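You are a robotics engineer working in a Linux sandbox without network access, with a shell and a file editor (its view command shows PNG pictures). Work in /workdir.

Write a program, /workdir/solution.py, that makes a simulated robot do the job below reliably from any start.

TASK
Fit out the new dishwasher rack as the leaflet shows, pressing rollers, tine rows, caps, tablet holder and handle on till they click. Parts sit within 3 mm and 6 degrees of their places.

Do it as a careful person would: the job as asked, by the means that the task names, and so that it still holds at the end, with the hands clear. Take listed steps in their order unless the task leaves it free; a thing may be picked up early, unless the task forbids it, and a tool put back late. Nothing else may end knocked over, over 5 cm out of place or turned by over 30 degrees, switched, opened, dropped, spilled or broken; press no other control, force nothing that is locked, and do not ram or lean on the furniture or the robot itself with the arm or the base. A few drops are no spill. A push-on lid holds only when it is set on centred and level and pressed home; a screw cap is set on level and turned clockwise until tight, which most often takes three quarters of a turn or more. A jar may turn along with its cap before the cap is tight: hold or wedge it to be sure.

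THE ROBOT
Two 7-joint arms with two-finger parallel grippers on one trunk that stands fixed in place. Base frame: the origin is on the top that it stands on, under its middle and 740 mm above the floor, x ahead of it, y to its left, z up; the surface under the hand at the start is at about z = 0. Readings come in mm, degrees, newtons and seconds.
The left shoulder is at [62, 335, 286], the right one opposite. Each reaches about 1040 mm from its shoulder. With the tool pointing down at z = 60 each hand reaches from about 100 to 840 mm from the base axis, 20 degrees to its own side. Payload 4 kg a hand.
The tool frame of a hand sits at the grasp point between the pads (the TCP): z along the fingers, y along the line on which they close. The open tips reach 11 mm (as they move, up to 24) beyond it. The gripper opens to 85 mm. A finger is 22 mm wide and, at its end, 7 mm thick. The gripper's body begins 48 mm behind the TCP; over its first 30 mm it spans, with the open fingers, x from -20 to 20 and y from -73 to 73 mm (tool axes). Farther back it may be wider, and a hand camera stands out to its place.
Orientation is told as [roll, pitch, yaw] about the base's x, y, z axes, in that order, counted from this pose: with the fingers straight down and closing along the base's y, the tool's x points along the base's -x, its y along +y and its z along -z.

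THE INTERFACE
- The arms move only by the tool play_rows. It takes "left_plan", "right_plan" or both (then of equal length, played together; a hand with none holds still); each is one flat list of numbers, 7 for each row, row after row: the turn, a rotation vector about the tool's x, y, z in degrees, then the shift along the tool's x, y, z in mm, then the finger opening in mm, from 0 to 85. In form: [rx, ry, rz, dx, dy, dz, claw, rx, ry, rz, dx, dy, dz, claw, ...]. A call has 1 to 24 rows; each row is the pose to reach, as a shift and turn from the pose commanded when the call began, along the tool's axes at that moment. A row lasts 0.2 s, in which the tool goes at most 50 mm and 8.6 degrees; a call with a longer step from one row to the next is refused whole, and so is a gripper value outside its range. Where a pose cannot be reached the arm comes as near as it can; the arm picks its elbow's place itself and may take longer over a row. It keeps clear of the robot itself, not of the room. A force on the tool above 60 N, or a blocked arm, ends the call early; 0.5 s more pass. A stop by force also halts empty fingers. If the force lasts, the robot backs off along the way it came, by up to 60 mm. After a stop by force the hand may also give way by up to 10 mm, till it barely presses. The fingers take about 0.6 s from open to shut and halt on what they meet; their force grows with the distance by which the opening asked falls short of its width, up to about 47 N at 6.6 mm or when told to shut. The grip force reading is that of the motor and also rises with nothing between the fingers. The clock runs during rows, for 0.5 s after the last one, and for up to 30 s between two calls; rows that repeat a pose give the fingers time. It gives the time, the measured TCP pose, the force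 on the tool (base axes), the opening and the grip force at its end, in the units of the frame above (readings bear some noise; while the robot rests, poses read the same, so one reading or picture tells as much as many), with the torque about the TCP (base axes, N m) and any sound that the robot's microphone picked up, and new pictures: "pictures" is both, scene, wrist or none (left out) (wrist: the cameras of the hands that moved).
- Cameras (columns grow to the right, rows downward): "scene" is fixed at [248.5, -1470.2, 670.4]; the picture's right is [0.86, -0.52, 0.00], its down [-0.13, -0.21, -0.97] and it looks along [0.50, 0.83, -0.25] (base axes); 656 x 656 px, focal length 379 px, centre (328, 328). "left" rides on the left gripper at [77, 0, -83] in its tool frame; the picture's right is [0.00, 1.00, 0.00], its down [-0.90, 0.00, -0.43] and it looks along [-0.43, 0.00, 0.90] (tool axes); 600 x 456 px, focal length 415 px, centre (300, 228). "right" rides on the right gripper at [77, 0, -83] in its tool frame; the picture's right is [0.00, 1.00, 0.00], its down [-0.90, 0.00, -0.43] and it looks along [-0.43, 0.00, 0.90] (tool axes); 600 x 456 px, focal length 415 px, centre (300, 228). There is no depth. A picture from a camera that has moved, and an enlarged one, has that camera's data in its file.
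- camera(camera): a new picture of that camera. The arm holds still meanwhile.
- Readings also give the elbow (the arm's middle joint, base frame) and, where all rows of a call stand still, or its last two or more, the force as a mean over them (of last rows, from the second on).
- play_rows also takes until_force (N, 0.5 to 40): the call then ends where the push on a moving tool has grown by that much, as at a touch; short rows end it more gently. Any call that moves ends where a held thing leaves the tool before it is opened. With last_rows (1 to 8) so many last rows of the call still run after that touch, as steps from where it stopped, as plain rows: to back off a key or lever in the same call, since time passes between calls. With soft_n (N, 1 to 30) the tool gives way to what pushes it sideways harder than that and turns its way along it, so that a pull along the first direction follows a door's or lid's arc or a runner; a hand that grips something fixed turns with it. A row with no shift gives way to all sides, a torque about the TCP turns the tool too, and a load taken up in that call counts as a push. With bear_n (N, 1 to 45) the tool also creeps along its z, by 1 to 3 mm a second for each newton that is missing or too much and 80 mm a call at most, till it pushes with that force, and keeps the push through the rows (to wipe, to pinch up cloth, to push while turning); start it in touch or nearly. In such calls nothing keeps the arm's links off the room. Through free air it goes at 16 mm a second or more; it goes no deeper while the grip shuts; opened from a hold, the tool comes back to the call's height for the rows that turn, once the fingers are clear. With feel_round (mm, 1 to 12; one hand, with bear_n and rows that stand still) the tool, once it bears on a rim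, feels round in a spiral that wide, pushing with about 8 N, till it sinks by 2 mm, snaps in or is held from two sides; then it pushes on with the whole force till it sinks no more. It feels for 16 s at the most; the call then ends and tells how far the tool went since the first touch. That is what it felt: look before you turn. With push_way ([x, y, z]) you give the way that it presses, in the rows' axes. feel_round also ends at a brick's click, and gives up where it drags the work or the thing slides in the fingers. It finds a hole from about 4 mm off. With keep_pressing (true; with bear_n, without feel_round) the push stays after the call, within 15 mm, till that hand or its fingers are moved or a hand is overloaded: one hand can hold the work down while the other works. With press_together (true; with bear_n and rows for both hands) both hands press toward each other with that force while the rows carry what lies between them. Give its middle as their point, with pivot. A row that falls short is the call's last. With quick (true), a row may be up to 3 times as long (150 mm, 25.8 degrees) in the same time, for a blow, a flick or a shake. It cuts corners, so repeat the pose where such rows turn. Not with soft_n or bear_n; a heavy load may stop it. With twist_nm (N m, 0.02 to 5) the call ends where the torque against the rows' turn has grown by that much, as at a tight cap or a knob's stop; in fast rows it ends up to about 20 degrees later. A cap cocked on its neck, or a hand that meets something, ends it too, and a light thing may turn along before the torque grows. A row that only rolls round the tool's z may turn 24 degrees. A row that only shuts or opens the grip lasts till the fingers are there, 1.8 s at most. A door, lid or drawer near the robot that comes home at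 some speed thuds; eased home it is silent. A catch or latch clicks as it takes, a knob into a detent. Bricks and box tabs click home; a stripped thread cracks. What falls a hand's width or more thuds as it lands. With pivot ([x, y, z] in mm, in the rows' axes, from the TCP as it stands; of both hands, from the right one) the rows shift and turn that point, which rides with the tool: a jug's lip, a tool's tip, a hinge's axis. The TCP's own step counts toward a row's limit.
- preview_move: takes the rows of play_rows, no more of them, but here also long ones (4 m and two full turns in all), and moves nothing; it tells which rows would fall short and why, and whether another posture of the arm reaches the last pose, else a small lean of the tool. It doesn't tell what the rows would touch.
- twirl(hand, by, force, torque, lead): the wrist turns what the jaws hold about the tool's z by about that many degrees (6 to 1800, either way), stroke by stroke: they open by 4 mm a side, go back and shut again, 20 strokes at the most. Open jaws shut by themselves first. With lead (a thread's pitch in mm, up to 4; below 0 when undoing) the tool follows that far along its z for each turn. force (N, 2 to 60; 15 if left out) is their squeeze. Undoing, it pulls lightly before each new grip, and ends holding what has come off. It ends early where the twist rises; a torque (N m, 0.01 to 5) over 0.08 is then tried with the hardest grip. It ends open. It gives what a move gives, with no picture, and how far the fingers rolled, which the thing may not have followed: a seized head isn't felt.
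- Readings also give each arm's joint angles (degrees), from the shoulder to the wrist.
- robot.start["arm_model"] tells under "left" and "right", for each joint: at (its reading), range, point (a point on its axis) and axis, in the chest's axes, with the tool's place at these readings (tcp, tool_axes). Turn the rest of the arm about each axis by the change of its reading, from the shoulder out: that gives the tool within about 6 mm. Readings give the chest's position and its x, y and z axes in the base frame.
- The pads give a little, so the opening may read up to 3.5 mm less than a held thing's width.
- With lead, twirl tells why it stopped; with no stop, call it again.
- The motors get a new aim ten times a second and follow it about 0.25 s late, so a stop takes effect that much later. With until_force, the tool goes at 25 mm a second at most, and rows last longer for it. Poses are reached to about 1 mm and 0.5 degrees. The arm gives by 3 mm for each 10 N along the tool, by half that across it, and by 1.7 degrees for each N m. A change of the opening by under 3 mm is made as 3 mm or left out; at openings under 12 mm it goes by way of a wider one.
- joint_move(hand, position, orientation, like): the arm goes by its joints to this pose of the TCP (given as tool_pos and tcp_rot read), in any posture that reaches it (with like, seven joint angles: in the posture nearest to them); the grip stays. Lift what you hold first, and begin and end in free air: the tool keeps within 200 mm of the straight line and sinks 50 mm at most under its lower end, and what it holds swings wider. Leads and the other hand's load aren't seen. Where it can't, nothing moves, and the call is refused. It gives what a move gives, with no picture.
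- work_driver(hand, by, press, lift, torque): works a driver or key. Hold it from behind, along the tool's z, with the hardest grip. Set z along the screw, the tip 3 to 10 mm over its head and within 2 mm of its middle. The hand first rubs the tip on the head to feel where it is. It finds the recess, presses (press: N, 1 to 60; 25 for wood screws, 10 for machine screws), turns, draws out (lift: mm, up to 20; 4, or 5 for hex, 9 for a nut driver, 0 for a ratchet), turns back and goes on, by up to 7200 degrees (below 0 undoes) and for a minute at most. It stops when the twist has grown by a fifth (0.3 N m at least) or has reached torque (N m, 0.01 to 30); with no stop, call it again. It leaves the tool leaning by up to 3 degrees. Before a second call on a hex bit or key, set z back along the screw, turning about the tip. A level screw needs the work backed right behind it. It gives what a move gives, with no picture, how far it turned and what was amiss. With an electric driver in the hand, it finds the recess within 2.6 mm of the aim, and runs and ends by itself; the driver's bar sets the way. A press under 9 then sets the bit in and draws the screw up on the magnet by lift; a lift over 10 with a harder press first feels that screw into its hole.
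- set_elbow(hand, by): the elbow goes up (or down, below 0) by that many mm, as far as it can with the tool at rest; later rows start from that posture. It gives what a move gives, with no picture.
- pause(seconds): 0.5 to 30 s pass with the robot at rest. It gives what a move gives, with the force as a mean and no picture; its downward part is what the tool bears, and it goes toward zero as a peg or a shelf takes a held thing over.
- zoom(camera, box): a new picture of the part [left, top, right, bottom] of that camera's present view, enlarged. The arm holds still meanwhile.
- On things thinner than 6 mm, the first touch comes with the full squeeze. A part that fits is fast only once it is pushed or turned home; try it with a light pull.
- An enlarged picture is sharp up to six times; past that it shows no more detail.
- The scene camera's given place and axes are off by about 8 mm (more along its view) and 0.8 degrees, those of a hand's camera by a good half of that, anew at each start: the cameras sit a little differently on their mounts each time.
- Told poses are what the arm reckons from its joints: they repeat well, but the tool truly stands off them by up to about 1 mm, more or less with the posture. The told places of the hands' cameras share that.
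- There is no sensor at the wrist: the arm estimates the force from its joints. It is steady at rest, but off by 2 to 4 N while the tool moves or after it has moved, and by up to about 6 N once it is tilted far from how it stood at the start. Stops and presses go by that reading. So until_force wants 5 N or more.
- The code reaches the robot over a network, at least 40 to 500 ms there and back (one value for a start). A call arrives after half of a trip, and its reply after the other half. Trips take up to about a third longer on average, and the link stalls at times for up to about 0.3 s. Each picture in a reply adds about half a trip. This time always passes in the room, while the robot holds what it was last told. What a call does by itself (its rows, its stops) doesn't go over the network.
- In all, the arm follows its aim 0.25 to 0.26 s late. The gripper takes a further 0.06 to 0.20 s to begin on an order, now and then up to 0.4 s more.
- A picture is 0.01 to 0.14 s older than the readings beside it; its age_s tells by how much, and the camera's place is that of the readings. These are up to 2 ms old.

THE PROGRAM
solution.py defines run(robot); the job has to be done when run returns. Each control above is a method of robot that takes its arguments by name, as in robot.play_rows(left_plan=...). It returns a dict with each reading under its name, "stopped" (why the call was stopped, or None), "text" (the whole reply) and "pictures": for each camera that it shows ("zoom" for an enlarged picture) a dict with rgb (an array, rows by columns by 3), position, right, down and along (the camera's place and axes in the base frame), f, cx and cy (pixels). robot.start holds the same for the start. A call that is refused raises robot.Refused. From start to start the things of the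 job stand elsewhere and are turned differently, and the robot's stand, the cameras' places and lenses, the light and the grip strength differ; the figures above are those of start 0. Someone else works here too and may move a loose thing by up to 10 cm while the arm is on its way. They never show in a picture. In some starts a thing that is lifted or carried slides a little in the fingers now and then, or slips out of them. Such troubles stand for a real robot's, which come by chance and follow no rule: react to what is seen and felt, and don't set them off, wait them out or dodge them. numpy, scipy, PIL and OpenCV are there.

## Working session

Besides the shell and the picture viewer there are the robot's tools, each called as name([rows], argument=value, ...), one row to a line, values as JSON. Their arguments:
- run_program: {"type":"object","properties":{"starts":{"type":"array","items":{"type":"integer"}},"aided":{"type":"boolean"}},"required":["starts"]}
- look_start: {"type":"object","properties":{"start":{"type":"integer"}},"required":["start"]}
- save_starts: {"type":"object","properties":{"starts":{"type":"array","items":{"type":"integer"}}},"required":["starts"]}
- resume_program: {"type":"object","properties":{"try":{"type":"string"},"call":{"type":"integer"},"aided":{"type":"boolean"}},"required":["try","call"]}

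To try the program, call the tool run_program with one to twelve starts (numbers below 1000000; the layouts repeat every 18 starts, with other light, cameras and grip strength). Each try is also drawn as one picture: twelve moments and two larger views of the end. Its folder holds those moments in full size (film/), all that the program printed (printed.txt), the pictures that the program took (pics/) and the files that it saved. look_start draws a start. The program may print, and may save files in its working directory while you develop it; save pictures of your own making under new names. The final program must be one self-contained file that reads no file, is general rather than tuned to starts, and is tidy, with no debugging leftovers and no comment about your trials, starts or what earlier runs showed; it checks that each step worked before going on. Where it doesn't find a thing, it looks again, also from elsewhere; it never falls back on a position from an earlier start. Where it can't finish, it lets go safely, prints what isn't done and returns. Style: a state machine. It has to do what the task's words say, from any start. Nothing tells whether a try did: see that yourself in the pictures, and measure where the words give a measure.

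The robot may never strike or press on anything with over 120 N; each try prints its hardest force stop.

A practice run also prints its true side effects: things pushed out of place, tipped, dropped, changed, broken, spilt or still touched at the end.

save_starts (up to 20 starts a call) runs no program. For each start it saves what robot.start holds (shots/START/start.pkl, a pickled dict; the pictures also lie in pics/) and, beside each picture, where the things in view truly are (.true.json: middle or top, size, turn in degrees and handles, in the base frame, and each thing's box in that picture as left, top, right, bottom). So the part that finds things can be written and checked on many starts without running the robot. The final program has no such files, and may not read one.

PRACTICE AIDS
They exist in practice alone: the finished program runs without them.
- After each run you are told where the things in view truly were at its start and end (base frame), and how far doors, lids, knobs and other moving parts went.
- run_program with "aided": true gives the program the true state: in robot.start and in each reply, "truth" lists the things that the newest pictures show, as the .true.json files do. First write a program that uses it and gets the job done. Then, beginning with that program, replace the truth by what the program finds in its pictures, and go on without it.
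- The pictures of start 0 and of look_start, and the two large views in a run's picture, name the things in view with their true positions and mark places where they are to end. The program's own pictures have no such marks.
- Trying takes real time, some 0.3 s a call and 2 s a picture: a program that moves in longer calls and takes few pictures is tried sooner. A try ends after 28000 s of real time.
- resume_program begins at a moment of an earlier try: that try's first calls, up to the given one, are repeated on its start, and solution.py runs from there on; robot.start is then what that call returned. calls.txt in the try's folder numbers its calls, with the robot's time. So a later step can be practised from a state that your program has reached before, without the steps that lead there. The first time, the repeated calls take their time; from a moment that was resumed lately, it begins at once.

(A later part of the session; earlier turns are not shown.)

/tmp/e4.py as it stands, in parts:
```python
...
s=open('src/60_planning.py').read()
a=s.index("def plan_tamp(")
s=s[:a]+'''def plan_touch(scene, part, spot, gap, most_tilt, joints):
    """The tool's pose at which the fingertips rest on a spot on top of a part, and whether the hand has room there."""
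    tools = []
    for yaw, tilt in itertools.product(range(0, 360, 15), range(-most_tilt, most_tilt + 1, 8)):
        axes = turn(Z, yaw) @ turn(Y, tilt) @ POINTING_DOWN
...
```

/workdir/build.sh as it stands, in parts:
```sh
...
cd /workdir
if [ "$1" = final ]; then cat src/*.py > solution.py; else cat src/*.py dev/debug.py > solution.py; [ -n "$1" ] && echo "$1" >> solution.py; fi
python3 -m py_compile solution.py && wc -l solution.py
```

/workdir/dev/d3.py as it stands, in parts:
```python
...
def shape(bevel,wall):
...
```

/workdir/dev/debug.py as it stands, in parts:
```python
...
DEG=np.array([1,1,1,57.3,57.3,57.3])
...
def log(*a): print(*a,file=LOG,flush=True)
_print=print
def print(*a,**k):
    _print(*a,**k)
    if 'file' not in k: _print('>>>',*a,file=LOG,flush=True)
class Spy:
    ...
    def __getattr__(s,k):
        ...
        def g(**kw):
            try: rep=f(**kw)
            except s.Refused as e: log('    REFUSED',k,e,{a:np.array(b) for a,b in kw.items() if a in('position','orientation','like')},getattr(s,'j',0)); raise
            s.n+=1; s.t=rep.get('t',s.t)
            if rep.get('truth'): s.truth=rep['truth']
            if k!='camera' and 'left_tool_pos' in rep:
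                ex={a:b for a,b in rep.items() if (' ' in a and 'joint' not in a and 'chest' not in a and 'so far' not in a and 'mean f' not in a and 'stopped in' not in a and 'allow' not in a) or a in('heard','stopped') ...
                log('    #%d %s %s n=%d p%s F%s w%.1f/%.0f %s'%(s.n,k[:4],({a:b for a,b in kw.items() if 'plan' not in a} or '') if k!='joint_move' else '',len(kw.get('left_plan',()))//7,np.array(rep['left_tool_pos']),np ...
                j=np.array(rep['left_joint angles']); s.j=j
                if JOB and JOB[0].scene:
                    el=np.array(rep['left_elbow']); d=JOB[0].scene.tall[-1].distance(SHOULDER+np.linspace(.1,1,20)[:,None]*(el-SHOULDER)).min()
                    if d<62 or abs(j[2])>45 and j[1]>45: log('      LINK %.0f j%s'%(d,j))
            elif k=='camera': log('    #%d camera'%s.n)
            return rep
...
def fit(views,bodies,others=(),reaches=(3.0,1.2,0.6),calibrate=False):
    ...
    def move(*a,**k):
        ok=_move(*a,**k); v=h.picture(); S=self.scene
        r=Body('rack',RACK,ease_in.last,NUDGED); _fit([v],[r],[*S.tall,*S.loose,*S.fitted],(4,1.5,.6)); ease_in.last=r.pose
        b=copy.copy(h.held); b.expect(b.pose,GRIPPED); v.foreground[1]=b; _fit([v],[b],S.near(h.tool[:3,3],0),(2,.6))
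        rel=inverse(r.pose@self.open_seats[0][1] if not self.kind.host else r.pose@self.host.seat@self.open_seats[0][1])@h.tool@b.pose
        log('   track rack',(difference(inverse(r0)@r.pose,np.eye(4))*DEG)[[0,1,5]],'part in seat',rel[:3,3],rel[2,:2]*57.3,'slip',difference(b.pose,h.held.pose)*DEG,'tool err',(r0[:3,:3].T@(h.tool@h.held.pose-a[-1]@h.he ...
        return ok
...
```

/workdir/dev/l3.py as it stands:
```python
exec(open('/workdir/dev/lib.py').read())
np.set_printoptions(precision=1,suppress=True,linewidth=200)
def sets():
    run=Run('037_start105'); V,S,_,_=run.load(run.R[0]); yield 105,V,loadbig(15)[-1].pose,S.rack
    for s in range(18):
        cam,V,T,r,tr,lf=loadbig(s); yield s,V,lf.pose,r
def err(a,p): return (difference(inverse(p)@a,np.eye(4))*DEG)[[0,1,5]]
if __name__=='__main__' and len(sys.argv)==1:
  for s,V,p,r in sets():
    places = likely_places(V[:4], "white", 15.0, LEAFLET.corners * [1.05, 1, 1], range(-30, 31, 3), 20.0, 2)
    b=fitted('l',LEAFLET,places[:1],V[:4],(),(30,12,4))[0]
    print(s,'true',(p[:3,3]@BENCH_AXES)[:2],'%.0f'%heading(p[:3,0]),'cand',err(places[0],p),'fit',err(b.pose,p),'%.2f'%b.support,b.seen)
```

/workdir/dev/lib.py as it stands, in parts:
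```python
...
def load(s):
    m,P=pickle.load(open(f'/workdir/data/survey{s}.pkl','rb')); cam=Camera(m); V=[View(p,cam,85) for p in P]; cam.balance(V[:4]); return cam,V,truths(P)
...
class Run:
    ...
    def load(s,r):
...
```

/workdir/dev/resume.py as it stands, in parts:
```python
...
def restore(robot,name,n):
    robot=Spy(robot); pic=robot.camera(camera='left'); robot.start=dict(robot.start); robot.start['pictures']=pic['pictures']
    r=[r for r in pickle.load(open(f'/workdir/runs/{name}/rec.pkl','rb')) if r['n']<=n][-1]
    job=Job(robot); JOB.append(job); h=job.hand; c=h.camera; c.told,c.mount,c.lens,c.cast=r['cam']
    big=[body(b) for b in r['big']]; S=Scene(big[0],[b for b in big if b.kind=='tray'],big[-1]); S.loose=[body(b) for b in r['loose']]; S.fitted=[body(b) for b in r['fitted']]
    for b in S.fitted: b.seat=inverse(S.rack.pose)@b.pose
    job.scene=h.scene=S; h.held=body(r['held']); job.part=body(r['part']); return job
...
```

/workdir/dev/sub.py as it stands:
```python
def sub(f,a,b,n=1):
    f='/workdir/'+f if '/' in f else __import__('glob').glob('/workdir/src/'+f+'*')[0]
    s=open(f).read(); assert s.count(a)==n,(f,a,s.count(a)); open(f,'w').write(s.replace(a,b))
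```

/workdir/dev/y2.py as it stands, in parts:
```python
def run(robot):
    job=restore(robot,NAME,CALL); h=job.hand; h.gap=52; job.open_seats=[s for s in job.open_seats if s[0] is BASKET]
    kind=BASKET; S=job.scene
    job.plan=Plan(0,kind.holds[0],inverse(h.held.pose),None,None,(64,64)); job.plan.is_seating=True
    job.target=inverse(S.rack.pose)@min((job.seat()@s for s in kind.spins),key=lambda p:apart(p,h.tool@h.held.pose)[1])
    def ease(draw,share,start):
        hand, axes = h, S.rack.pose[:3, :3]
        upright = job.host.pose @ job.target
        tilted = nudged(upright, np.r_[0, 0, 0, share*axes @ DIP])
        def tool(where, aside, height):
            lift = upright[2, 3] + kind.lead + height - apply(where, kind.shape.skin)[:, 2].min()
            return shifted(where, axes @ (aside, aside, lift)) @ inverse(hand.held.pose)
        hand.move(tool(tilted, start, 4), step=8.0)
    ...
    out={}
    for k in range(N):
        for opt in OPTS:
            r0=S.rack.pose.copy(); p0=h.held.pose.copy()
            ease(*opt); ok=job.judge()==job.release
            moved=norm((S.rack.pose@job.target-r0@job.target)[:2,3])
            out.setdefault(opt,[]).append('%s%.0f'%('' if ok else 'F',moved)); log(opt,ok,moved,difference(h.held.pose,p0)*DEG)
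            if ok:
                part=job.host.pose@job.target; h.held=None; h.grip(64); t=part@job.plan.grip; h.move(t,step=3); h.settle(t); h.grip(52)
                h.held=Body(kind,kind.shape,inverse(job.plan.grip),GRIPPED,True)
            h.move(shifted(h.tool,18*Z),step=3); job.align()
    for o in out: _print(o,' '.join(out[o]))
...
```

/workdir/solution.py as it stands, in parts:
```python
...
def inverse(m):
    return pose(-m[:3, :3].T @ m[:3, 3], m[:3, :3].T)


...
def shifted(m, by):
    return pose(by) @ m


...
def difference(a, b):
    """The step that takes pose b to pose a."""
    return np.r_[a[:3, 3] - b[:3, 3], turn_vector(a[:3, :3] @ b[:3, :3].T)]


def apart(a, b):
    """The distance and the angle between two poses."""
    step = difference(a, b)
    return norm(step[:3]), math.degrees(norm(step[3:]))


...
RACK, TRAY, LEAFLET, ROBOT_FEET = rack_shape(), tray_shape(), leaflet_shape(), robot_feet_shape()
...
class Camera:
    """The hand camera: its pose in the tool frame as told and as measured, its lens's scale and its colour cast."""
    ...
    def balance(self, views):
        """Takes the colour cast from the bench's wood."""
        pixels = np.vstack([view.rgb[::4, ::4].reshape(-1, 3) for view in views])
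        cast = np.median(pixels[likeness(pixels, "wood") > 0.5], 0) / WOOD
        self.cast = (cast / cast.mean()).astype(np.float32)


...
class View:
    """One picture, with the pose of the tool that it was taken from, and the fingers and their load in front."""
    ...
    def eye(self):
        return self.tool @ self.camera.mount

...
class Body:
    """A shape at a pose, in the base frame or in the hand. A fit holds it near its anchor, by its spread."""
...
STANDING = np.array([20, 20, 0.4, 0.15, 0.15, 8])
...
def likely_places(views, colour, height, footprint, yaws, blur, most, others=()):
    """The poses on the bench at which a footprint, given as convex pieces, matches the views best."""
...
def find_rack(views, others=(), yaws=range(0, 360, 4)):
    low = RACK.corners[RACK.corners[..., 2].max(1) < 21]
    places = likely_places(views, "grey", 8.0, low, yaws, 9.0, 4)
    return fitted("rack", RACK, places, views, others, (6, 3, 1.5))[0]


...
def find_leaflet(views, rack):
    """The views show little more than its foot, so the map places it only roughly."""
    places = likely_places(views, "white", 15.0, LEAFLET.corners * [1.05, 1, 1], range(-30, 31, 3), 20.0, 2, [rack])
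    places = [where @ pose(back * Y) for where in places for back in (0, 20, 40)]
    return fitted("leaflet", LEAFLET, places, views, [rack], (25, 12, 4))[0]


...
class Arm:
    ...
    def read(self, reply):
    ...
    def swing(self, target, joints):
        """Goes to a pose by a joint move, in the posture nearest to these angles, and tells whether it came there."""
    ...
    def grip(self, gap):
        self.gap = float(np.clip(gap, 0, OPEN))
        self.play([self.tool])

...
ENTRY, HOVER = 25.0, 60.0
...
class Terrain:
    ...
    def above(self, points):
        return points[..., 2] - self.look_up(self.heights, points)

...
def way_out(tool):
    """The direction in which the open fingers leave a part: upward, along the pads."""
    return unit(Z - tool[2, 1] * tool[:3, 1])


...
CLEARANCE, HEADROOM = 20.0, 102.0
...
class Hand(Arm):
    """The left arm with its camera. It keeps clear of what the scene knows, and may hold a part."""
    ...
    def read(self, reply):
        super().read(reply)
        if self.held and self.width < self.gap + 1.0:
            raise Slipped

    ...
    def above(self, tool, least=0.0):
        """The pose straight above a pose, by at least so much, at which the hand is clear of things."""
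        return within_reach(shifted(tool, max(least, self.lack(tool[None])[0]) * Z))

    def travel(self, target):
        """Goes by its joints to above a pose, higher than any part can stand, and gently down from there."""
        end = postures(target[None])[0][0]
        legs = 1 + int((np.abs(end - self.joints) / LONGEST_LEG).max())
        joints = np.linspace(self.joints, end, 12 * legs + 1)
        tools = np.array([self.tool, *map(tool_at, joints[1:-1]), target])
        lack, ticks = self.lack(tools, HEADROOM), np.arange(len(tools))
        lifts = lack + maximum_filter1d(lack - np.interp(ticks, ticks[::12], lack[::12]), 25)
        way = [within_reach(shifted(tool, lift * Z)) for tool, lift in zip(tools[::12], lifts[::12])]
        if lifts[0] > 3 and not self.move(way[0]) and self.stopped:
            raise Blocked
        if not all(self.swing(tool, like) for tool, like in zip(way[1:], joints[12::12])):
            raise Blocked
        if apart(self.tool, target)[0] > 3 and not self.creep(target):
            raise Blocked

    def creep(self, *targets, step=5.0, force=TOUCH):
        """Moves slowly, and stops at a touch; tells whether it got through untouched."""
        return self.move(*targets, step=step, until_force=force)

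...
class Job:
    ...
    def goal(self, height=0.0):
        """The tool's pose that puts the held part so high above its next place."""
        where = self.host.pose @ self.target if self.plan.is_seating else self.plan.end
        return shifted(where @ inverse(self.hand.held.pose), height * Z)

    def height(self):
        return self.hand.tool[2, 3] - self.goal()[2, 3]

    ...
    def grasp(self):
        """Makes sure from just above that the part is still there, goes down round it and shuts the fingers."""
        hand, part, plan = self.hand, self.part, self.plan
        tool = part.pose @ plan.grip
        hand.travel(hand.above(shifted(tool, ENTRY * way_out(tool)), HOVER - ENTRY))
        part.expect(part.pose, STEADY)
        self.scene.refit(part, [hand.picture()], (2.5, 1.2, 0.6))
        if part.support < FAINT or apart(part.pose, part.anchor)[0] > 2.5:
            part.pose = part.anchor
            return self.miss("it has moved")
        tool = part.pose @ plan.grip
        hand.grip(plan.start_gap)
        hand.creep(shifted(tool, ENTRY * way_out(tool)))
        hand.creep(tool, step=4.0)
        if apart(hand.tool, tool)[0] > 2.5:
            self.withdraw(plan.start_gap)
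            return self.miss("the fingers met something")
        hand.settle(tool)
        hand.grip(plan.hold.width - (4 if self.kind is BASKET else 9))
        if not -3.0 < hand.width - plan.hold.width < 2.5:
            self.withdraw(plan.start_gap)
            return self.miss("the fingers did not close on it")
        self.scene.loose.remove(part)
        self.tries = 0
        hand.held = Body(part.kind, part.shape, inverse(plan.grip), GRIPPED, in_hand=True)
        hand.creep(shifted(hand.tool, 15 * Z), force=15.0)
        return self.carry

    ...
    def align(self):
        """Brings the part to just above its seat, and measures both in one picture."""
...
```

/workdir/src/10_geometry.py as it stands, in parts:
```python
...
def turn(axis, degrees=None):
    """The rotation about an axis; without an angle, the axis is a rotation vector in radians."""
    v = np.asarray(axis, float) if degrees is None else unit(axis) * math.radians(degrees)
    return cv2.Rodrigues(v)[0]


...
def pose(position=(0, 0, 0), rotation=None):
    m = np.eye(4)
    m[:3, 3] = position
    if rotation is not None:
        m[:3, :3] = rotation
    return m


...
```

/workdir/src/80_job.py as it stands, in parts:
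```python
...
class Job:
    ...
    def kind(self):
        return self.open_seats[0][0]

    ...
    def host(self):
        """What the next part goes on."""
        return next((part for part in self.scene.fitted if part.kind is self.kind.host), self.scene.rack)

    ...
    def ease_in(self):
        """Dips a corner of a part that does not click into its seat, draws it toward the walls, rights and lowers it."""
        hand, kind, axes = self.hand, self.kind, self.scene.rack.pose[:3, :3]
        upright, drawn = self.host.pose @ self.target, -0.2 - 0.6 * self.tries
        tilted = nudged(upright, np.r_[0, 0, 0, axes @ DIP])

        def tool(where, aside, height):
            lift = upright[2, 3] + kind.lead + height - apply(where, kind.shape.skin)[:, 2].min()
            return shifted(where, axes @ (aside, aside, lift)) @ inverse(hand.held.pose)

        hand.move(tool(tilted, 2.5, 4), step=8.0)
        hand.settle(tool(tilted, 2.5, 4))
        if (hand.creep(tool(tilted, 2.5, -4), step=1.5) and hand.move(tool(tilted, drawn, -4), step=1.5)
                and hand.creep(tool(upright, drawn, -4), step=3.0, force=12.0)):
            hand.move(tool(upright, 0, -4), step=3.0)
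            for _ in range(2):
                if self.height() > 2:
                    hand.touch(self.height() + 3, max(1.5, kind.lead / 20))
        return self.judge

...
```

```bash
cd /workdir && python3 - <<'E'
exec(open('dev/sub.py').read())
sub('70','''        if not all(self.swing(tool, like) for tool, like in zip(way[1:], joints[12::12])):
            raise Blocked
''','''        stops = self.vault(end, 2 * legs) if self.joints[5] * end[5] < 0 else zip(way[1:-1], joints[12::12])
        if not all(self.swing(tool, like) for tool, like in [*stops, (way[-1], end)]):
            raise Blocked
''')
sub('70','''    def creep(self''','''    def vault(self, end, legs):
        """The stops on a way on which the wrist bends over to its other side; the arm leans back to keep the hand clear."""
        joints = np.linspace(self.joints, end, 4 * legs + 1)[:, None] - np.arange(0, 48, 3)[:, None] * np.eye(7)[1]
        tools = np.apply_along_axis(tool_at, 2, joints)
        lack = self.lack(tools.reshape(-1, 4, 4), HEADROOM).reshape(tools.shape[:2])
        leans = maximum_filter1d(lack.argmin(1), 9)
        return [(tools[k, leans[k]], joints[k, leans[k]]) for k in range(4, 4 * legs, 4)]

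    def creep(self''')
sub('80','''        hand.travel(hand.above(shifted(tool, ENTRY * way_out(tool)), HOVER - ENTRY))
        part.expect''','''        hover = shifted(tool, ENTRY * way_out(tool) + (HOVER - ENTRY) * Z)
        hand.travel(hand.above(hover))
        if apart(hand.tool, hover)[0] > HOVER:
            hand.grip(plan.start_gap)
            hand.creep(hover)
        part.expect''')
sub('dev/debug.py',"                j=np.array(rep['left_joint angles']); s.j=j\n","""                j=np.array(rep['left_joint angles']); s.j=j
                if k=='joint_move' and np.abs(j-kw['like']).max()>40: log('      UNLIKE',j,np.array(kw['like']))
""")
E
cat >> dev/debug.py <<'E'
_vault=Hand.vault
def vault(self,end,legs):
    r=_vault(self,end,legs); J=np.linspace(self.joints,end,legs+1)[1:-1]
    log('    VAULT',self.joints,end,'leans',np.array([a[1]-b[1][1] for a,b in zip(J,r)]),'j2',np.array([b[1][1] for b in r]),'lack',self.lack(np.array([t for t,_ in r]),HEADROOM).max()); return r
Hand.vault=vault
E
cat > dev/y3.py <<'E'
def run(robot):
    job=restore(robot,'044_start121',1413); h=job.hand; h.gap=76; t0=shifted(h.tool,30*Z)
    R=pickle.load(open('/workdir/runs/044_start121/rec.pkl','rb')); t=[v[2] for r in R for v in r['views'] if v[0]==1434][0]
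    h.travel(t); h.travel(t0)
    _print(open('log.txt').read()[:3000])
E
cat src/*.py dev/debug.py dev/resume.py dev/y3.py > solution.py; grep -n "PALM_POINTS" -B3 -A3 src/20_models.py | head -40
```

```text
210-
211-
212-RACK, TRAY, LEAFLET, ROBOT_FEET = rack_shape(), tray_shape(), leaflet_shape(), robot_feet_shape()
213:PALM_POINTS = palm_shape().skin.astype(np.float32)
```

resume_program(try="044_start121", call=1413, aided=true)

```text
start 121: the program ran to its end; ended at 2972 s after 21 calls; force stops 0; side effects: rk handle is still touched; picture: runs/047_start121/film.png
truly, at the start (base frame, mm): wire rack frame middle [503.0, 353.0, 44.0], turned 45.0 degrees; cutlery holder middle [652.0, 539.0, 35.0], turned 45.0 degrees; cutlery divider middle [712.0, 598.0, 45.0], turned 45.0 degrees; tine row middle [371.0, -11.0, 30.0], turned 45.0 degrees; tine row middle [334.0, 26.0, 30.0], turned 45.0 degrees; tine row middle [298.0, 63.0, 30.0], turned 45.0 degrees; tine row middle [265.0, 117.0, 12.0], turned 39.0 degrees; rack handle middle [129.0, 220.0, 9.0], turned -154.0 degrees; roller clip middle [752.0, 420.0, 21.0], turned 45.0 degrees; roller clip middle [791.0, 458.0, 21.0], turned 45.0 degrees; roller clip middle [831.0, 497.0, 21.0], turned 45.0 degrees; roller clip middle [767.0, 707.0, 21.0], turned -11.0 degrees; prong cap middle [473.0, 71.0, 11.0], turned 74.0 degrees; prong cap middle [283.0, 247.0, 11.0], turned 78.0 degrees; prong cap middle [474.0, 24.0, 7.0], turned -135.0 degrees; prong cap middle [437.0, 99.0, 11.0], turned -49.0 degrees
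truly, at the end (base frame, mm): wire rack frame middle [503.0, 353.0, 44.0], turned 45.0 degrees; cutlery holder middle [542.0, 446.0, 41.0], turned 45.0 degrees; cutlery divider middle [542.0, 447.0, 55.0], turned 45.0 degrees; tine row middle [454.0, 339.0, 36.0], turned 45.0 degrees; tine row middle [485.0, 308.0, 36.0], turned 45.0 degrees; tine row middle [516.0, 277.0, 36.0], turned 45.0 degrees; tine row middle [423.0, 370.0, 36.0], turned -135.0 degrees; rack handle middle [334.0, 21.0, 58.0], turned -179.0 degrees; roller clip middle [441.0, 201.0, 19.0], turned 45.0 degrees; roller clip middle [347.0, 294.0, 19.0], turned 47.0 degrees; roller clip middle [655.0, 416.0, 19.0], turned 45.0 degrees; prong cap middle [438.0, 438.0, 87.0], turned -29.0 degrees; prong cap middle [366.0, 366.0, 87.0], turned -30.0 degrees; prong cap middle [462.0, 462.0, 87.0], turned 8.0 degrees; prong cap middle [414.0, 414.0, 87.0], turned -30.0 degrees; prong cap middle [390.0, 390.0, 87.0], turned -45.0 degrees
    #1 camera
    #2 play  n=4 p[333.2  30.2 128.4] F[-2.4  0.7 -2.7] w84.7/36 
    VAULT [  1.9  31.6 -18.7 135.8  88.  -33.5 -19.2] [-37.   53.8   0.   91.3 -85.2  33.6 -53.5] leans [ 6.  9. 12. 15. 15. 15. 15.] j2 [28.4 28.2 27.9 27.7 30.5 33.3 36. ] lack 0.0
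    #3 join  n=0 p[491.1  99.  146.9] F[-2.9  0.5 -2.8] w84.7/35 
    #4 join  n=0 p[587.9 210.1 156.9] F[-2.4  0.7 -3.5] w84.7/35 
    #5 join  n=0 p[631.8 324.7 166.6] F[-1.3  1.6 -2.3] w84.7/36 
    #6 join  n=0 p[640.4 416.  175. ] F[-1.7  2.1 -2. ] w84.7/35 
    #7 join  n=0 p[635.8 474.5 158.7] F[ 0.2  0.1 -2.3] w84.7/35 
    #8 join  n=0 p[645.8 511.4 157.6] F[-2.2  2.  -3.4] w84.7/36 
    #9 join  n=0 p[676.4 550.1 180.8] F[-1.9  0.5 -2.7] w84.7/36 
    #10 join  n=0 p[686.1 588.1 130.7] F[-2.   3.2 -2.3] w84.7/36 
    #11 play {'until_force': 7.0} n=16 p[685.2 587.6  56.7] F[-2.3  1.3 -2.7] w84.7/36 
    #12 play  n=3 p[685.6 587.7 140. ] F[-1.4  2.4 -3. ] w84.7/36 
    VAULT [-30.2  45.2  11.3  90.6 -78.1  41.9 -67.6] [ 15.9  42.5   0.  137.3  74.6 -45.7  -0.7] leans [12. 15. 15. 15. 12. 12. 12.] j2 [32.9 29.5 29.2 28.8 31.5 31.2 30.8] lack 0.0
    #13 join  n=0 p[655.9 560.3 201.1] F[-1.1  2.2 -3. ] w84.7/34 
    #14 join  n=0 p[629.7 540.9 186.3] F[ 0.   2.6 -1.3] w84.7/35 
    #15 join  n=0 p[623.3 513.7 168. ] F[-0.5  2.2 -2. ] w84.7/35 
    #16 join  n=0 p[634.5 458.6 165.1] F[-1.2  2.7 -1.8] w84.7/35 
    #17 join  n=0 p[633.4 364.3 136.1] F[-1.4  3.  -1.6] w84.7/35 
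    #18 join  n=0 p[602.9 240.5 135. ] F[-1.2  2.7 -2.4] w84.7/34 
    #19 join  n=0 p[515.8 112.  134.3] F[-1.8  2.5 -3. ] w84.7/35 
    #20 join  n=0 p[333.5  29.8 126.1] F[-0.6  0.8 -1.6] w84.7/35 
    #21 play {'until_force': 7.0} n=14 p[334.1  29.9  65.2] F[-2.   1.1 -0.5] w84.7/35
```

```bash
cd /workdir && grep -n "def robot_feet_shape" -A12 src/20_models.py; cat src/35_finding.py; grep "find_leaflet" runs/044_start*/log.txt | cut -c6-130 | awk '{print}' | sort -s -k1,1 | awk '{k=$1; if($6>m[k])m[k]=$6} END{for(k in m)print k,m[k]}' | sort; grep "find_leaflet\|>>>" runs/044_start121/log.txt | head -30
```

```text
71:def robot_feet_shape():
72-    s = Shape("white", 12.0)
73-    s.post((60, 330, 0), 50, 340)
74-    s.post((60, -330, 0), 50, 340)
75-    s.post((0, 0, 0), 70, 170)
76-    return s.finish()
77-
78-
79-def roller_shape():
80-    s = Shape("black", 1.5)
81-    s.post((0, 0, 7), 8.5, 26, 2)
82-    for side in (-1, 1):
83-        s.post((-7, side * 22, 12), 12, 14, 0.8, X, 0.8)


# ---------------------------------------------------------------- finding the large things

MAP_CELL = 2.5
STANDING = np.array([20, 20, 0.4, 0.15, 0.15, 8])


def standing(where):
    """The nearest pose that stands flat on the bench."""
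    return pose(where[:3, 3] * [1, 1, 0], turn(Z, heading(where[:3, 0])))


def bench_map(views, colour, height, others):
    """How well each spot of the bench, as the views show it at this height, suits a colour; other things do not count."""
    ticks = [np.arange(low - 250, high + 250, MAP_CELL) for low, high in zip(BENCH_LOW, BENCH_HIGH)]
    spots = np.stack([*np.meshgrid(*ticks), np.full((len(ticks[1]), len(ticks[0])), height)], -1) @ BENCH_AXES.T
    total, count = 0.0, 0.3
    for view in views:
        pixels = view.project(spots)[0].astype(np.float32)
        clear = (~view.covered(view.foreground, 4)).astype(np.float32)
        total = total + cv2.remap(view.suits(colour) * clear * ~view.covered(others, 4), pixels, None, cv2.INTER_LINEAR)
        count = count + cv2.remap(clear, pixels, None, cv2.INTER_LINEAR)
    return (total / count).astype(np.float32), spots


def likely_places(views, colour, height, footprint, yaws, blur, most, others=()):
    """The poses on the bench at which a footprint, given as convex pieces, matches the views best."""
    evidence, spots = bench_map(views, colour, height, others)
    half = int((np.linalg.norm(footprint[..., :2], axis=-1).max() + 3 * blur) / MAP_CELL)
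    evidence = cv2.copyMakeBorder(evidence, *[half] * 4, cv2.BORDER_CONSTANT)
    peaks = []
    for yaw in yaws:
        stencil = silhouette((footprint @ turn(Z, yaw).T)[..., :2] / MAP_CELL + half, (2 * half + 1,) * 2)
        score = match_outline(evidence, stencil, blur / MAP_CELL) * on_bench(spots)
        for _ in range(2):
            _, best, _, (column, row) = cv2.minMaxLoc(score)
            peaks.append((best, pose(spots[row, column] * [1, 1, 0], BENCH_AXES @ turn(Z, yaw))))
            cv2.circle(score, (column, row), half, 0, -1)
    places = []
    for _, where in sorted(peaks, key=lambda peak: -peak[0]):
        if len(places) < most and all(apart(where, other) > (80, 0) or apart(where, other)[1] > 30 for other in places):
            places.append(where)
    return places


def fitted(name, shape, places, views, others=(), reaches=(10, 4, 1.5)):
    """A body at each of these places after a fit, the best supported first."""
    bodies = [Body(name, shape, where, STANDING) for where in places]
    for body in bodies:
        fit(views, [body], others, reaches)
    return sorted(bodies, key=lambda body: -body.support)


def find_rack(views, others=(), yaws=range(0, 360, 4)):
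    low = RACK.corners[RACK.corners[..., 2].max(1) < 21]
    places = likely_places(views, "grey", 8.0, low, yaws, 9.0, 4)
    return fitted("rack", RACK, places, views, others, (6, 3, 1.5))[0]


def find_trays(views):
    places = likely_places(views, "green", TRAY_RIM, TRAY.corners, range(-90, 90, 3), 15.0, 4)
    trays = []
    for tray in fitted("tray", TRAY, places, views):
        if tray.support > 0.5 and all(apart(tray.pose, other.pose)[0] > 200 for other in trays):
            trays.append(tray)
    return trays


def find_leaflet(views, rack):
    """The views show little more than its foot, so the map places it only roughly."""
    places = likely_places(views, "white", 15.0, LEAFLET.corners * [1.05, 1, 1], range(-30, 31, 3), 20.0, 2, [rack])
    places = [where @ pose(back * Y) for where in places for back in (0, 20, 40)]
    return fitted("leaflet", LEAFLET, places, views, [rack], (25, 12, 4))[0]
>>> roller clip: the leaflet was not made out
>>> roller clip: it slid in the fingers
>>> fitted a roller clip
>>> fitted a roller clip
>>> roller clip: it is not where it was seen
>>> fitted a roller clip
>>> fitted a roller clip
>>> fitted a tine row
>>> fitted a tine row
>>> tine row: it slipped out
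>>> fitted a tine row
>>> fitted a tine row
>>> fitted a prong cap
>>> fitted a prong cap
>>> fitted a prong cap
>>> fitted a prong cap
>>> fitted a prong cap
>>> fitted a prong cap
>>> fitted a tablet holder
>>> fitted a cutlery holder
>>> fitted a cutlery divider
>>> handle: it has moved
>>> handle: it has moved
>>> handle: it has moved
>>> handle: it has moved
>>> handle: the way was blocked
>>> fitted a handle
>>> the rack is fitted out
```

```bash
cd /workdir && grep -n -B32 "divider: it did not go" runs/044_start118/log.txt | cut -c1-200; cat dev/l4.py
```

```text
2091-== carry  #1227 t=2474 cpu=234
2092-    #1228 play  n=3 p[714.1 586.8 189.1] F[ 2.9 -0.7  0.3] w16.1/35 
2093-    #1229 join  n=0 p[642.4 505.8 188.5] F[ 1.2 -2.8 -1.6] w16.1/34 
2094-    #1230 join  n=0 p[531.3 431.1 188.8] F[ 0.8 -0.7  1.6] w16.1/35 
2095-    #1231 play {'until_force': 7.0} n=3 p[532.4 432.2 183.5] F[-0.3 -1.   0.7] w16.1/34 
2096-    #1232 camera
2097-      fit held cutlery divider sup 0.96 n90 d[-0.7  0.9  1.  -0.2  0.3 -0.1] at[-4.6  0.8 46.7] 
2098-      fit follow rack sup 0.86 n371 d[ 0.6 -0.1 -0.1 -0.1  0.1 -0.1] at[501.3 337.9  43.9] 
2099-== align  #1232 t=2481 cpu=235
2100-    #1233 play {'until_force': 7.0} n=5 p[532.3 432.6 167.2] F[ 0.6 -1.7  1.2] w16.1/35 
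2101-    #1234 camera
2102-      fit held cutlery divider sup 0.97 n90 d[-0.6  0.8  0.9 -0.1  0.3 -0.2] at[-4.4  0.7 46.6] 
2103-      fit follow rack sup 0.84 n380 d[ 0.  -0.3  0.  -0.1  0.2 -0.1] at[501.4 337.6  44. ] 
2104-      fit follow_part cutlery holder sup 0.85 n17 d[-0.3 -0.1  0.1  0.  -0.   0.1] at[534.2 433.1  40.4] 
2105-== ease_in  #1234 t=2483 cpu=235
2106-    #1235 play  n=5 p[529.7 421.4 165.9] F[ 0.7 -2.5  0.8] w16.1/35 
2107-    #1236 play  n=2 p[529.7 422.3 165.6] F[ 1.8 -1.1  0.4] w16.1/35 
2108-    #1237 play {'until_force': 7.0} n=7 p[528.8 421.8 157.2] F[ 0.4 -1.1  0.9] w16.1/34 
2109-    #1238 play  n=4 p[530.3 417.7 157.8] F[ 1.2 -0.9 -0.4] w16.1/34 
2110-    #1239 play {'until_force': 12.0} n=11 p[533.9 432.3 158.6] F[-0.2 -1.7  7. ] w16.1/34 
2111-    #1240 play  n=3 p[533.3 431.9 155.1] F[ 1.4 -2.6  5.2] w16.1/35 
2112-    #1241 play {'until_force': 7.0} n=21 p[532.6 432.  148.5] F[ 0.5 -1.2  0.3] w16.1/35 {'stopped': "stopped in row 5 (left hand): the force on the tool changed by as much as was asked; the comm
2113-    #1242 play {'until_force': 7.0} n=19 p[532.5 432.4 147.9] F[ 0.4 -1.4  1.1] w16.1/35 {'stopped': "stopped in row 4 (left hand): the force on the tool changed by as much as was asked; the comm
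2114-== judge  #1242 t=2498 cpu=235
2115-    #1243 camera
2116-      fit held cutlery divider sup 0.21 n86 d[ 0.3  0.1 -0.1  0.3 -1.8  1.6] at[-2.1  0.5 45.8] 
2117-   SPILL cutlery divider own 1205 foreign 178 sup 0.21>0.95 n 86>77 [20.7  0.4  0.8 -0.3 21.4 -1.8]
2118-   SLID cutlery divider before [-4.8 -5.7 -1.9] after [ 0.5 -0.8 -2.2] tilt 19 mine 20
2119-      fit follow rack sup 0.85 n339 d[-0.2  0.1  0.1 -0.1  0.2  0. ] at[501.2 337.7  44.1] 
2120-   off goal j [ -5.   -6.   46.8  14.8 -12.9  -0.1] 
2121-== retry  #1243 t=2498 cpu=236
2122-    #1244 play  n=5 p[532.7 432.  184.3] F[ 0.7 -0.8  1.8] w16.1/34 
2123:>>> cutlery divider: it did not go on its seat
import sys; sys.argv.append('x')
exec(open('/workdir/dev/l3.py').read())
for s,V,p,r in sets():
    t=time.time(); b=find_leaflet(V[:4],r); t=time.time()-t
    c=V[0].camera; c.mount=c.told; c.lens=1
    for v in V: v.tool=v.told
    r2=find_rack(V[:4]); u=find_leaflet(V[:4],r2)
    print(s,'cal',err(b.pose,p),'%.2f'%b.support,b.seen,'uncal',err(u.pose,p),'%.2f'%u.support,'rack %.2f'%r2.support,'%.1fs'%t,flush=True)
```

```bash
cd /workdir && cat > dev/l5.py <<'E'
import pickle,json,sys,time
exec(open('/workdir/dev/lib.py').read())
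np.set_printoptions(precision=1,suppress=True,linewidth=200)
for s in sys.argv[1:] or range(112,124):
    run=Run(f'044_start{s}'); r=dict(run.R[0]); 
    c=Camera(r['cam'][0]); V=[]
    for n,f in sorted(run.file.items())[:4]:
        j=json.load(open(f[:-3]+'json')); j['rgb']=cv2.imread(f)[...,::-1]; V.append(View(j,c,85))
    c.balance(V); rack=find_rack(V); l=find_leaflet(V,rack); ref=r['big'][-1][1]
    places = likely_places(V, "white", 15.0, LEAFLET.corners * [1.05, 1, 1], range(-30, 31, 3), 20.0, 2, [rack])
    c.mount,c.lens=r['cam'][1:3]; l2=find_leaflet(V,rack)
    b=Body('l',LEAFLET,ref,STANDING); fit(V,[b],[rack],(4,))
    print(s,'%.2f'%l.support,l.seen,(difference(l.pose,ref)*DEG)[[0,1,5]],'cal %.2f'%l2.support,(difference(l2.pose,ref)*DEG)[[0,1,5]],'ref %.2f'%b.support,[(difference(inverse(ref)@p,np.eye(4))*DEG)[[0,1,5]] for p in places],flush=True)
    if sys.argv[1:]: cv2.imwrite('/tmp/s.png',np.vstack([np.hstack([v.rgb[...,::-1] for v in V[:2]]),np.hstack([v.rgb[...,::-1] for v in V[2:]])]))
E
python3 dev/l5.py; python3 dev/l5.py 121
sed -e "s/BASKET/DIVIDER/g; s/h.gap=52/h.gap=7/; s/h.grip(52)/h.grip(7)/; s/h.grip(64)/h.grip(24)/; s/job.target=inverse(S.rack.pose)/job.target=inverse(job.host.pose)/; s/^NAME,CALL,N=.*/NAME,CALL,N='044_start118',1234,10/; s/^OPTS=.*/OPTS=[(-1.3,1,2.5),(-.7,1,2.5),(-.2,1,2.5),(0,0,0)]/" dev/y2.py > dev/y4.py
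python3 - <<'E'
s=open('/workdir/dev/y4.py').read()
s=s.replace("h.move(shifted(h.tool,18*Z),step=3); job.align()","h.move(shifted(h.tool,(75-job.height())*Z),step=5); h.move(job.goal(75),step=10); job.align()")
open('/workdir/dev/y4.py','w').write(s)
E
cat src/*.py dev/debug.py dev/resume.py dev/y4.py > solution.py
```

```text
112 0.84 82 [-8.8  1.  -0.1] cal 0.87 [0.3 0.1 0. ] ref 0.87 [array([ -9.8, -40.6,   3. ]), array([-448.8, -447. ,    3. ])]
113 0.78 85 [-3.7  4.3 -0.2] cal 0.89 [-0.1 -0.   0. ] ref 0.89 [array([ -8.9, -28.9,  -2. ]), array([-173. ,   -0.6,  -11. ])]
114 0.84 89 [-2.7 -0.5  0.2] cal 0.86 [-0.5 -0.1  0.1] ref 0.86 [array([ -9.9, -11.9,  -1.8]), array([-322.3,   -2.1,   -1.8])]
115 0.85 80 [-0.8 -1.6 -0. ] cal 0.90 [-0.1 -0.   0.1] ref 0.89 [array([ -8.3, -13. ,  -1.3]), array([-320.7,   -6. ,   -1.3])]
116 0.83 86 [5.2 0.5 0.1] cal 0.87 [ 0.1 -0.1  0. ] ref 0.87 [array([  3.8, -18.8,   1. ]), array([-308.7,  -24.4,    1. ])]
117 0.85 84 [ 2.4  4.2 -0.2] cal 0.88 [-0.3  0.  -0. ] ref 0.87 [array([ -2.3, -43.3,   0.1]), array([-314.8,  -44. ,    0.1])]
118 0.82 90 [2.3 3.4 0.1] cal 0.86 [-0.2  0.1  0. ] ref 0.86 [array([ 2.2, -2.5,  1.3]), array([-488.7, -355.4,   -1.7])]
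119 0.86 85 [ 3.8 -6.4 -0.1] cal 0.88 [-0.  0. -0.] ref 0.88 [array([-8.2, -9.2, -1.1]), array([-320.5,    6.9,   -4.1])]
120 0.87 82 [-1.8  4.   0.2] cal 0.89 [-0.  -0.1  0. ] ref 0.89 [array([ -2.4, -31.3,   0.9]), array([-458.3, -441.3,    0.9])]
121 0.32 83 [-13.    5.9  -5.7] cal 0.84 [ 0.7  0.1 -0. ] ref 0.84 [array([-12.5,  17.7, -11.6]), array([-315.6,   82.4,  -11.6])]
122 0.84 87 [ 6.2 -1.7 -0.2] cal 0.85 [ 0.1 -0.1  0. ] ref 0.85 [array([ -7.9, -15.5,  -3.2]), array([-319.9,    2. ,   -3.2])]
123 0.89 83 [ 7.3 -4.  -0. ] cal 0.89 [-0.1 -0.   0.1] ref 0.89 [array([  0.9, -31.3,   2. ]), array([-308.8,  -44.7,    2. ])]
121 0.32 83 [-13.    5.9  -5.7] cal 0.84 [ 0.7  0.1 -0. ] ref 0.84 [array([-12.5,  17.7, -11.6]), array([-315.6,   82.4,  -11.6])][ WARN:0@5.675] global loadsave.cpp:1063 imwrite_ Unsupported depth image for selected encoder is fallbacked to CV_8U.
```

View /tmp/s.png

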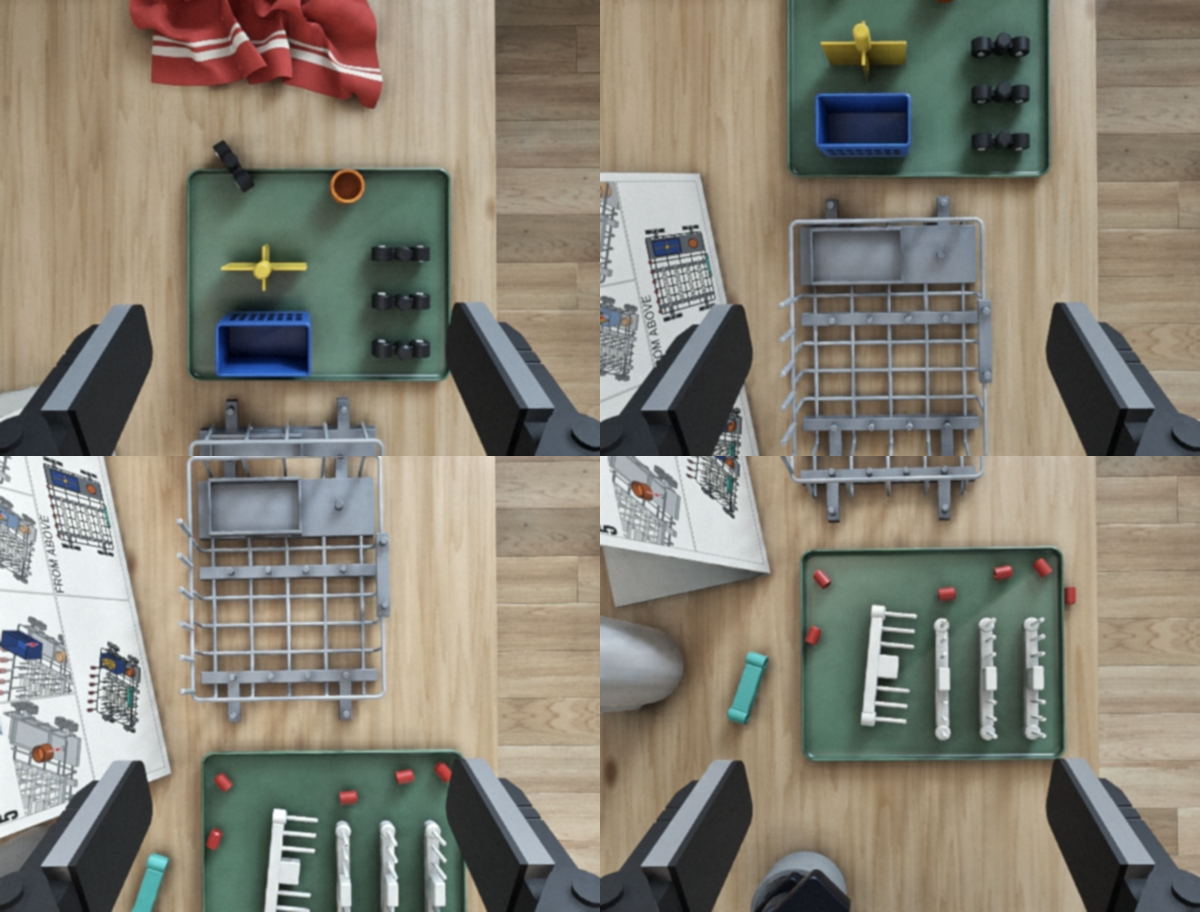

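resume_program(try="044_start118", call=1230, aided=true)

```text
start 118: the program ran to its end; ended at 3542 s after 628 calls; force stops 0; side effects: rk divider is still touched; picture: runs/048_start118/film.png
truly, at the start (base frame, mm): wire rack frame middle [501.0, 337.0, 44.0], turned 49.0 degrees; cutlery holder middle [657.0, 528.0, 35.0], turned 46.0 degrees; cutlery divider middle [715.0, 589.0, 45.0], turned 46.0 degrees; tine row middle [371.0, -10.0, 30.0], turned 45.0 degrees; tine row middle [334.0, 26.0, 30.0], turned 45.0 degrees; tine row middle [298.0, 63.0, 30.0], turned 45.0 degrees; tine row middle [261.0, 100.0, 30.0], turned 45.0 degrees; rack handle middle [198.0, 127.0, 15.0], turned 45.0 degrees; roller clip middle [759.0, 411.0, 21.0], turned 46.0 degrees; roller clip middle [797.0, 451.0, 21.0], turned 46.0 degrees; roller clip middle [836.0, 490.0, 21.0], turned 46.0 degrees; roller clip middle [921.0, 595.0, 9.0], turned -102.0 degrees; prong cap middle [374.0, 141.0, 11.0], turned -139.0 degrees; prong cap middle [302.0, 196.0, 11.0], turned -101.0 degrees; prong cap middle [342.0, 154.0, 11.0], turned -31.0 degrees; prong cap middle [319.0, 240.0, 11.0], turned -154.0 degrees
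truly, at the end (base frame, mm): wire rack frame middle [500.0, 338.0, 44.0], turned 48.0 degrees; cutlery holder middle [534.0, 432.0, 41.0], turned 48.0 degrees; cutlery divider middle [535.0, 433.0, 123.0], turned 48.0 degrees; tine row middle [419.0, 349.0, 36.0], turned -132.0 degrees; tine row middle [452.0, 320.0, 36.0], turned 48.0 degrees; tine row middle [485.0, 291.0, 36.0], turned 48.0 degrees; tine row middle [518.0, 262.0, 36.0], turned 48.0 degrees; rack handle middle [198.0, 127.0, 15.0], turned 45.0 degrees; roller clip middle [447.0, 182.0, 19.0], turned 49.0 degrees; roller clip middle [348.0, 269.0, 19.0], turned 48.0 degrees; roller clip middle [649.0, 409.0, 19.0], turned -132.0 degrees; roller clip middle [550.0, 497.0, 19.0], turned 49.0 degrees; prong cap middle [453.0, 444.0, 87.0], turned 93.0 degrees; prong cap middle [430.0, 419.0, 87.0], turned -55.0 degrees; tablet holder middle [606.0, 367.0, 29.0], turned 11.0 degrees; leaflet middle [290.0, 536.0, 133.0], turned 47.0 degrees
cutlery divider: it slid in the fingers
(-1.3, 1, 2.5) 1 0 1 0 F0 0 0 0 0 0
(-0.7, 1, 2.5) 0 0 0 0 F0 0 0 0 0 0
(-0.2, 1, 2.5) F0 F1 0 F0 0 0 0 F0 F0 0
(0, 0, 0) F0 F0 0 F0 F0 F0 0 F0 1 F0
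```

```bash
cd /workdir && python3 - <<'E'
exec(open('dev/sub.py').read())
sub('80',"self.host.pose @ self.target, -0.2 - 0.6 * self.tries","self.host.pose @ self.target, -(1.3 if kind.host else 0.5) - 0.3 * self.tries")
sub('35',"places = [where @ pose(back * Y) for where in places for back in (0, 20, 40)]","places = [where @ pose(back * Y, turn(Z, yaw)) for where in places for back in (0, 20, 40) for yaw in (-9, 0, 9)]")
E
time python3 dev/l5.py | cut -c1-90; python3 dev/l4.py 2>&1 | tail -20
```

```text
112 0.84 82 [-8.8  1.  -0.1] cal 0.87 [0.3 0.1 0. ] ref 0.87 [array([ -9.8, -40.6,   3. ])
113 0.78 85 [-3.6  4.3 -0.2] cal 0.89 [-0.1 -0.   0. ] ref 0.89 [array([ -8.9, -28.9,  -2.
114 0.84 89 [-2.7 -0.5  0.2] cal 0.87 [-0.6 -0.1  0.1] ref 0.86 [array([ -9.9, -11.9,  -1.
115 0.85 80 [-0.7 -1.5 -0. ] cal 0.90 [-0.2 -0.   0.1] ref 0.89 [array([ -8.3, -13. ,  -1.
116 0.83 86 [5.2 0.5 0.1] cal 0.87 [ 0.1 -0.1  0. ] ref 0.87 [array([  3.8, -18.8,   1. ])
117 0.85 84 [ 2.4  4.2 -0.2] cal 0.89 [-0.3 -0.  -0. ] ref 0.87 [array([ -2.3, -43.3,   0.
118 0.82 90 [2.3 3.4 0.1] cal 0.86 [-0.2  0.1  0. ] ref 0.86 [array([ 2.2, -2.5,  1.3]), a
119 0.87 85 [ 3.8 -6.4 -0.1] cal 0.88 [-0.  0. -0.] ref 0.88 [array([-8.2, -9.2, -1.1]), a
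120 0.87 82 [-1.8  4.   0.2] cal 0.89 [-0.  -0.1  0. ] ref 0.89 [array([ -2.4, -31.3,   0.
121 0.83 91 [ 0.3 -2.1  0.2] cal 0.84 [0.8 0.1 0. ] ref 0.84 [array([-12.5,  17.7, -11.6])
122 0.84 87 [ 6.2 -1.7 -0.2] cal 0.85 [ 0.1 -0.1  0. ] ref 0.85 [array([ -7.9, -15.5,  -3.
123 0.89 83 [ 7.3 -4.  -0. ] cal 0.90 [-0.1  0.   0.1] ref 0.89 [array([  0.9, -31.3,   2.
105 cal [ 0.2 -1.2  0.1] 0.86 78 uncal [-6.2  2.1 -0. ] 0.84 rack 0.93 1.8s
0 cal [ 0. -0.  0.] 0.87 85 uncal [-3.5  2.4 -0.2] 0.86 rack 0.87 1.9s
1 cal [-0.   0.1  0.1] 0.90 94 uncal [-0.8  3.7  0.7] 0.73 rack 0.80 1.7s
2 cal [ 0.4 -0.1  0. ] 0.85 85 uncal [ 2.5  5.5 -0. ] 0.80 rack 0.90 1.6s
3 cal [10.4 -0.1 -0.1] 0.87 87 uncal [13.4 -6.7 -0.1] 0.88 rack 0.94 1.6s
4 cal [-0.1  0.2  0. ] 0.90 77 uncal [4.7 3.7 0.1] 0.87 rack 0.88 1.5s
5 cal [0.  0.1 0. ] 0.88 83 uncal [ 2.3 -0.2 -0.2] 0.84 rack 0.63 1.5s
6 cal [0.3 0.  0. ] 0.88 80 uncal [2.7 2.5 0. ] 0.83 rack 0.90 1.3s
7 cal [0.2 0.2 0. ] 0.86 83 uncal [-3.5  3.7  0.2] 0.87 rack 0.77 1.3s
8 cal [0.  0.2 0. ] 0.90 88 uncal [ 3.5 -1.5 -0.1] 0.83 rack 0.53 1.3s
9 cal [0.  0.1 0. ] 0.89 81 uncal [-0.4 -0.5 -0. ] 0.90 rack 0.93 1.6s
10 cal [ 0.2 -0.   0. ] 0.89 85 uncal [3.  2.7 0.4] 0.84 rack 0.85 1.2s
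11 cal [ 0.6  1.3 -0. ] 0.84 87 uncal [ 5.8 -2.2  0.2] 0.86 rack 0.75 1.5s
12 cal [-0.  0.  0.] 0.90 89 uncal [-6.9 -3.2  0. ] 0.90 rack 0.91 1.3s
13 cal [ 0.1  0.1 -0.1] 0.86 91 uncal [-4.1  1.   0. ] 0.83 rack 0.90 1.6s
14 cal [0.3 0.1 0. ] 0.86 75 uncal [6.8 5.3 0.2] 0.77 rack 0.92 1.4s
15 cal [-0.   0.1  0. ] 0.86 84 uncal [-2.4  0.2  0.2] 0.85 rack 0.84 1.4s
16 cal [0.2 0.1 0.1] 0.88 78 uncal [2.6 2.2 0.1] 0.83 rack 0.93 1.3s
17 cal [ 0.2 -0.  -0. ] 0.85 84 uncal [-2.2 -4.   0.1] 0.84 rack 0.87 1.6s
real	1m46.137s
user	1m44.129s
sys	0m2.050s
```

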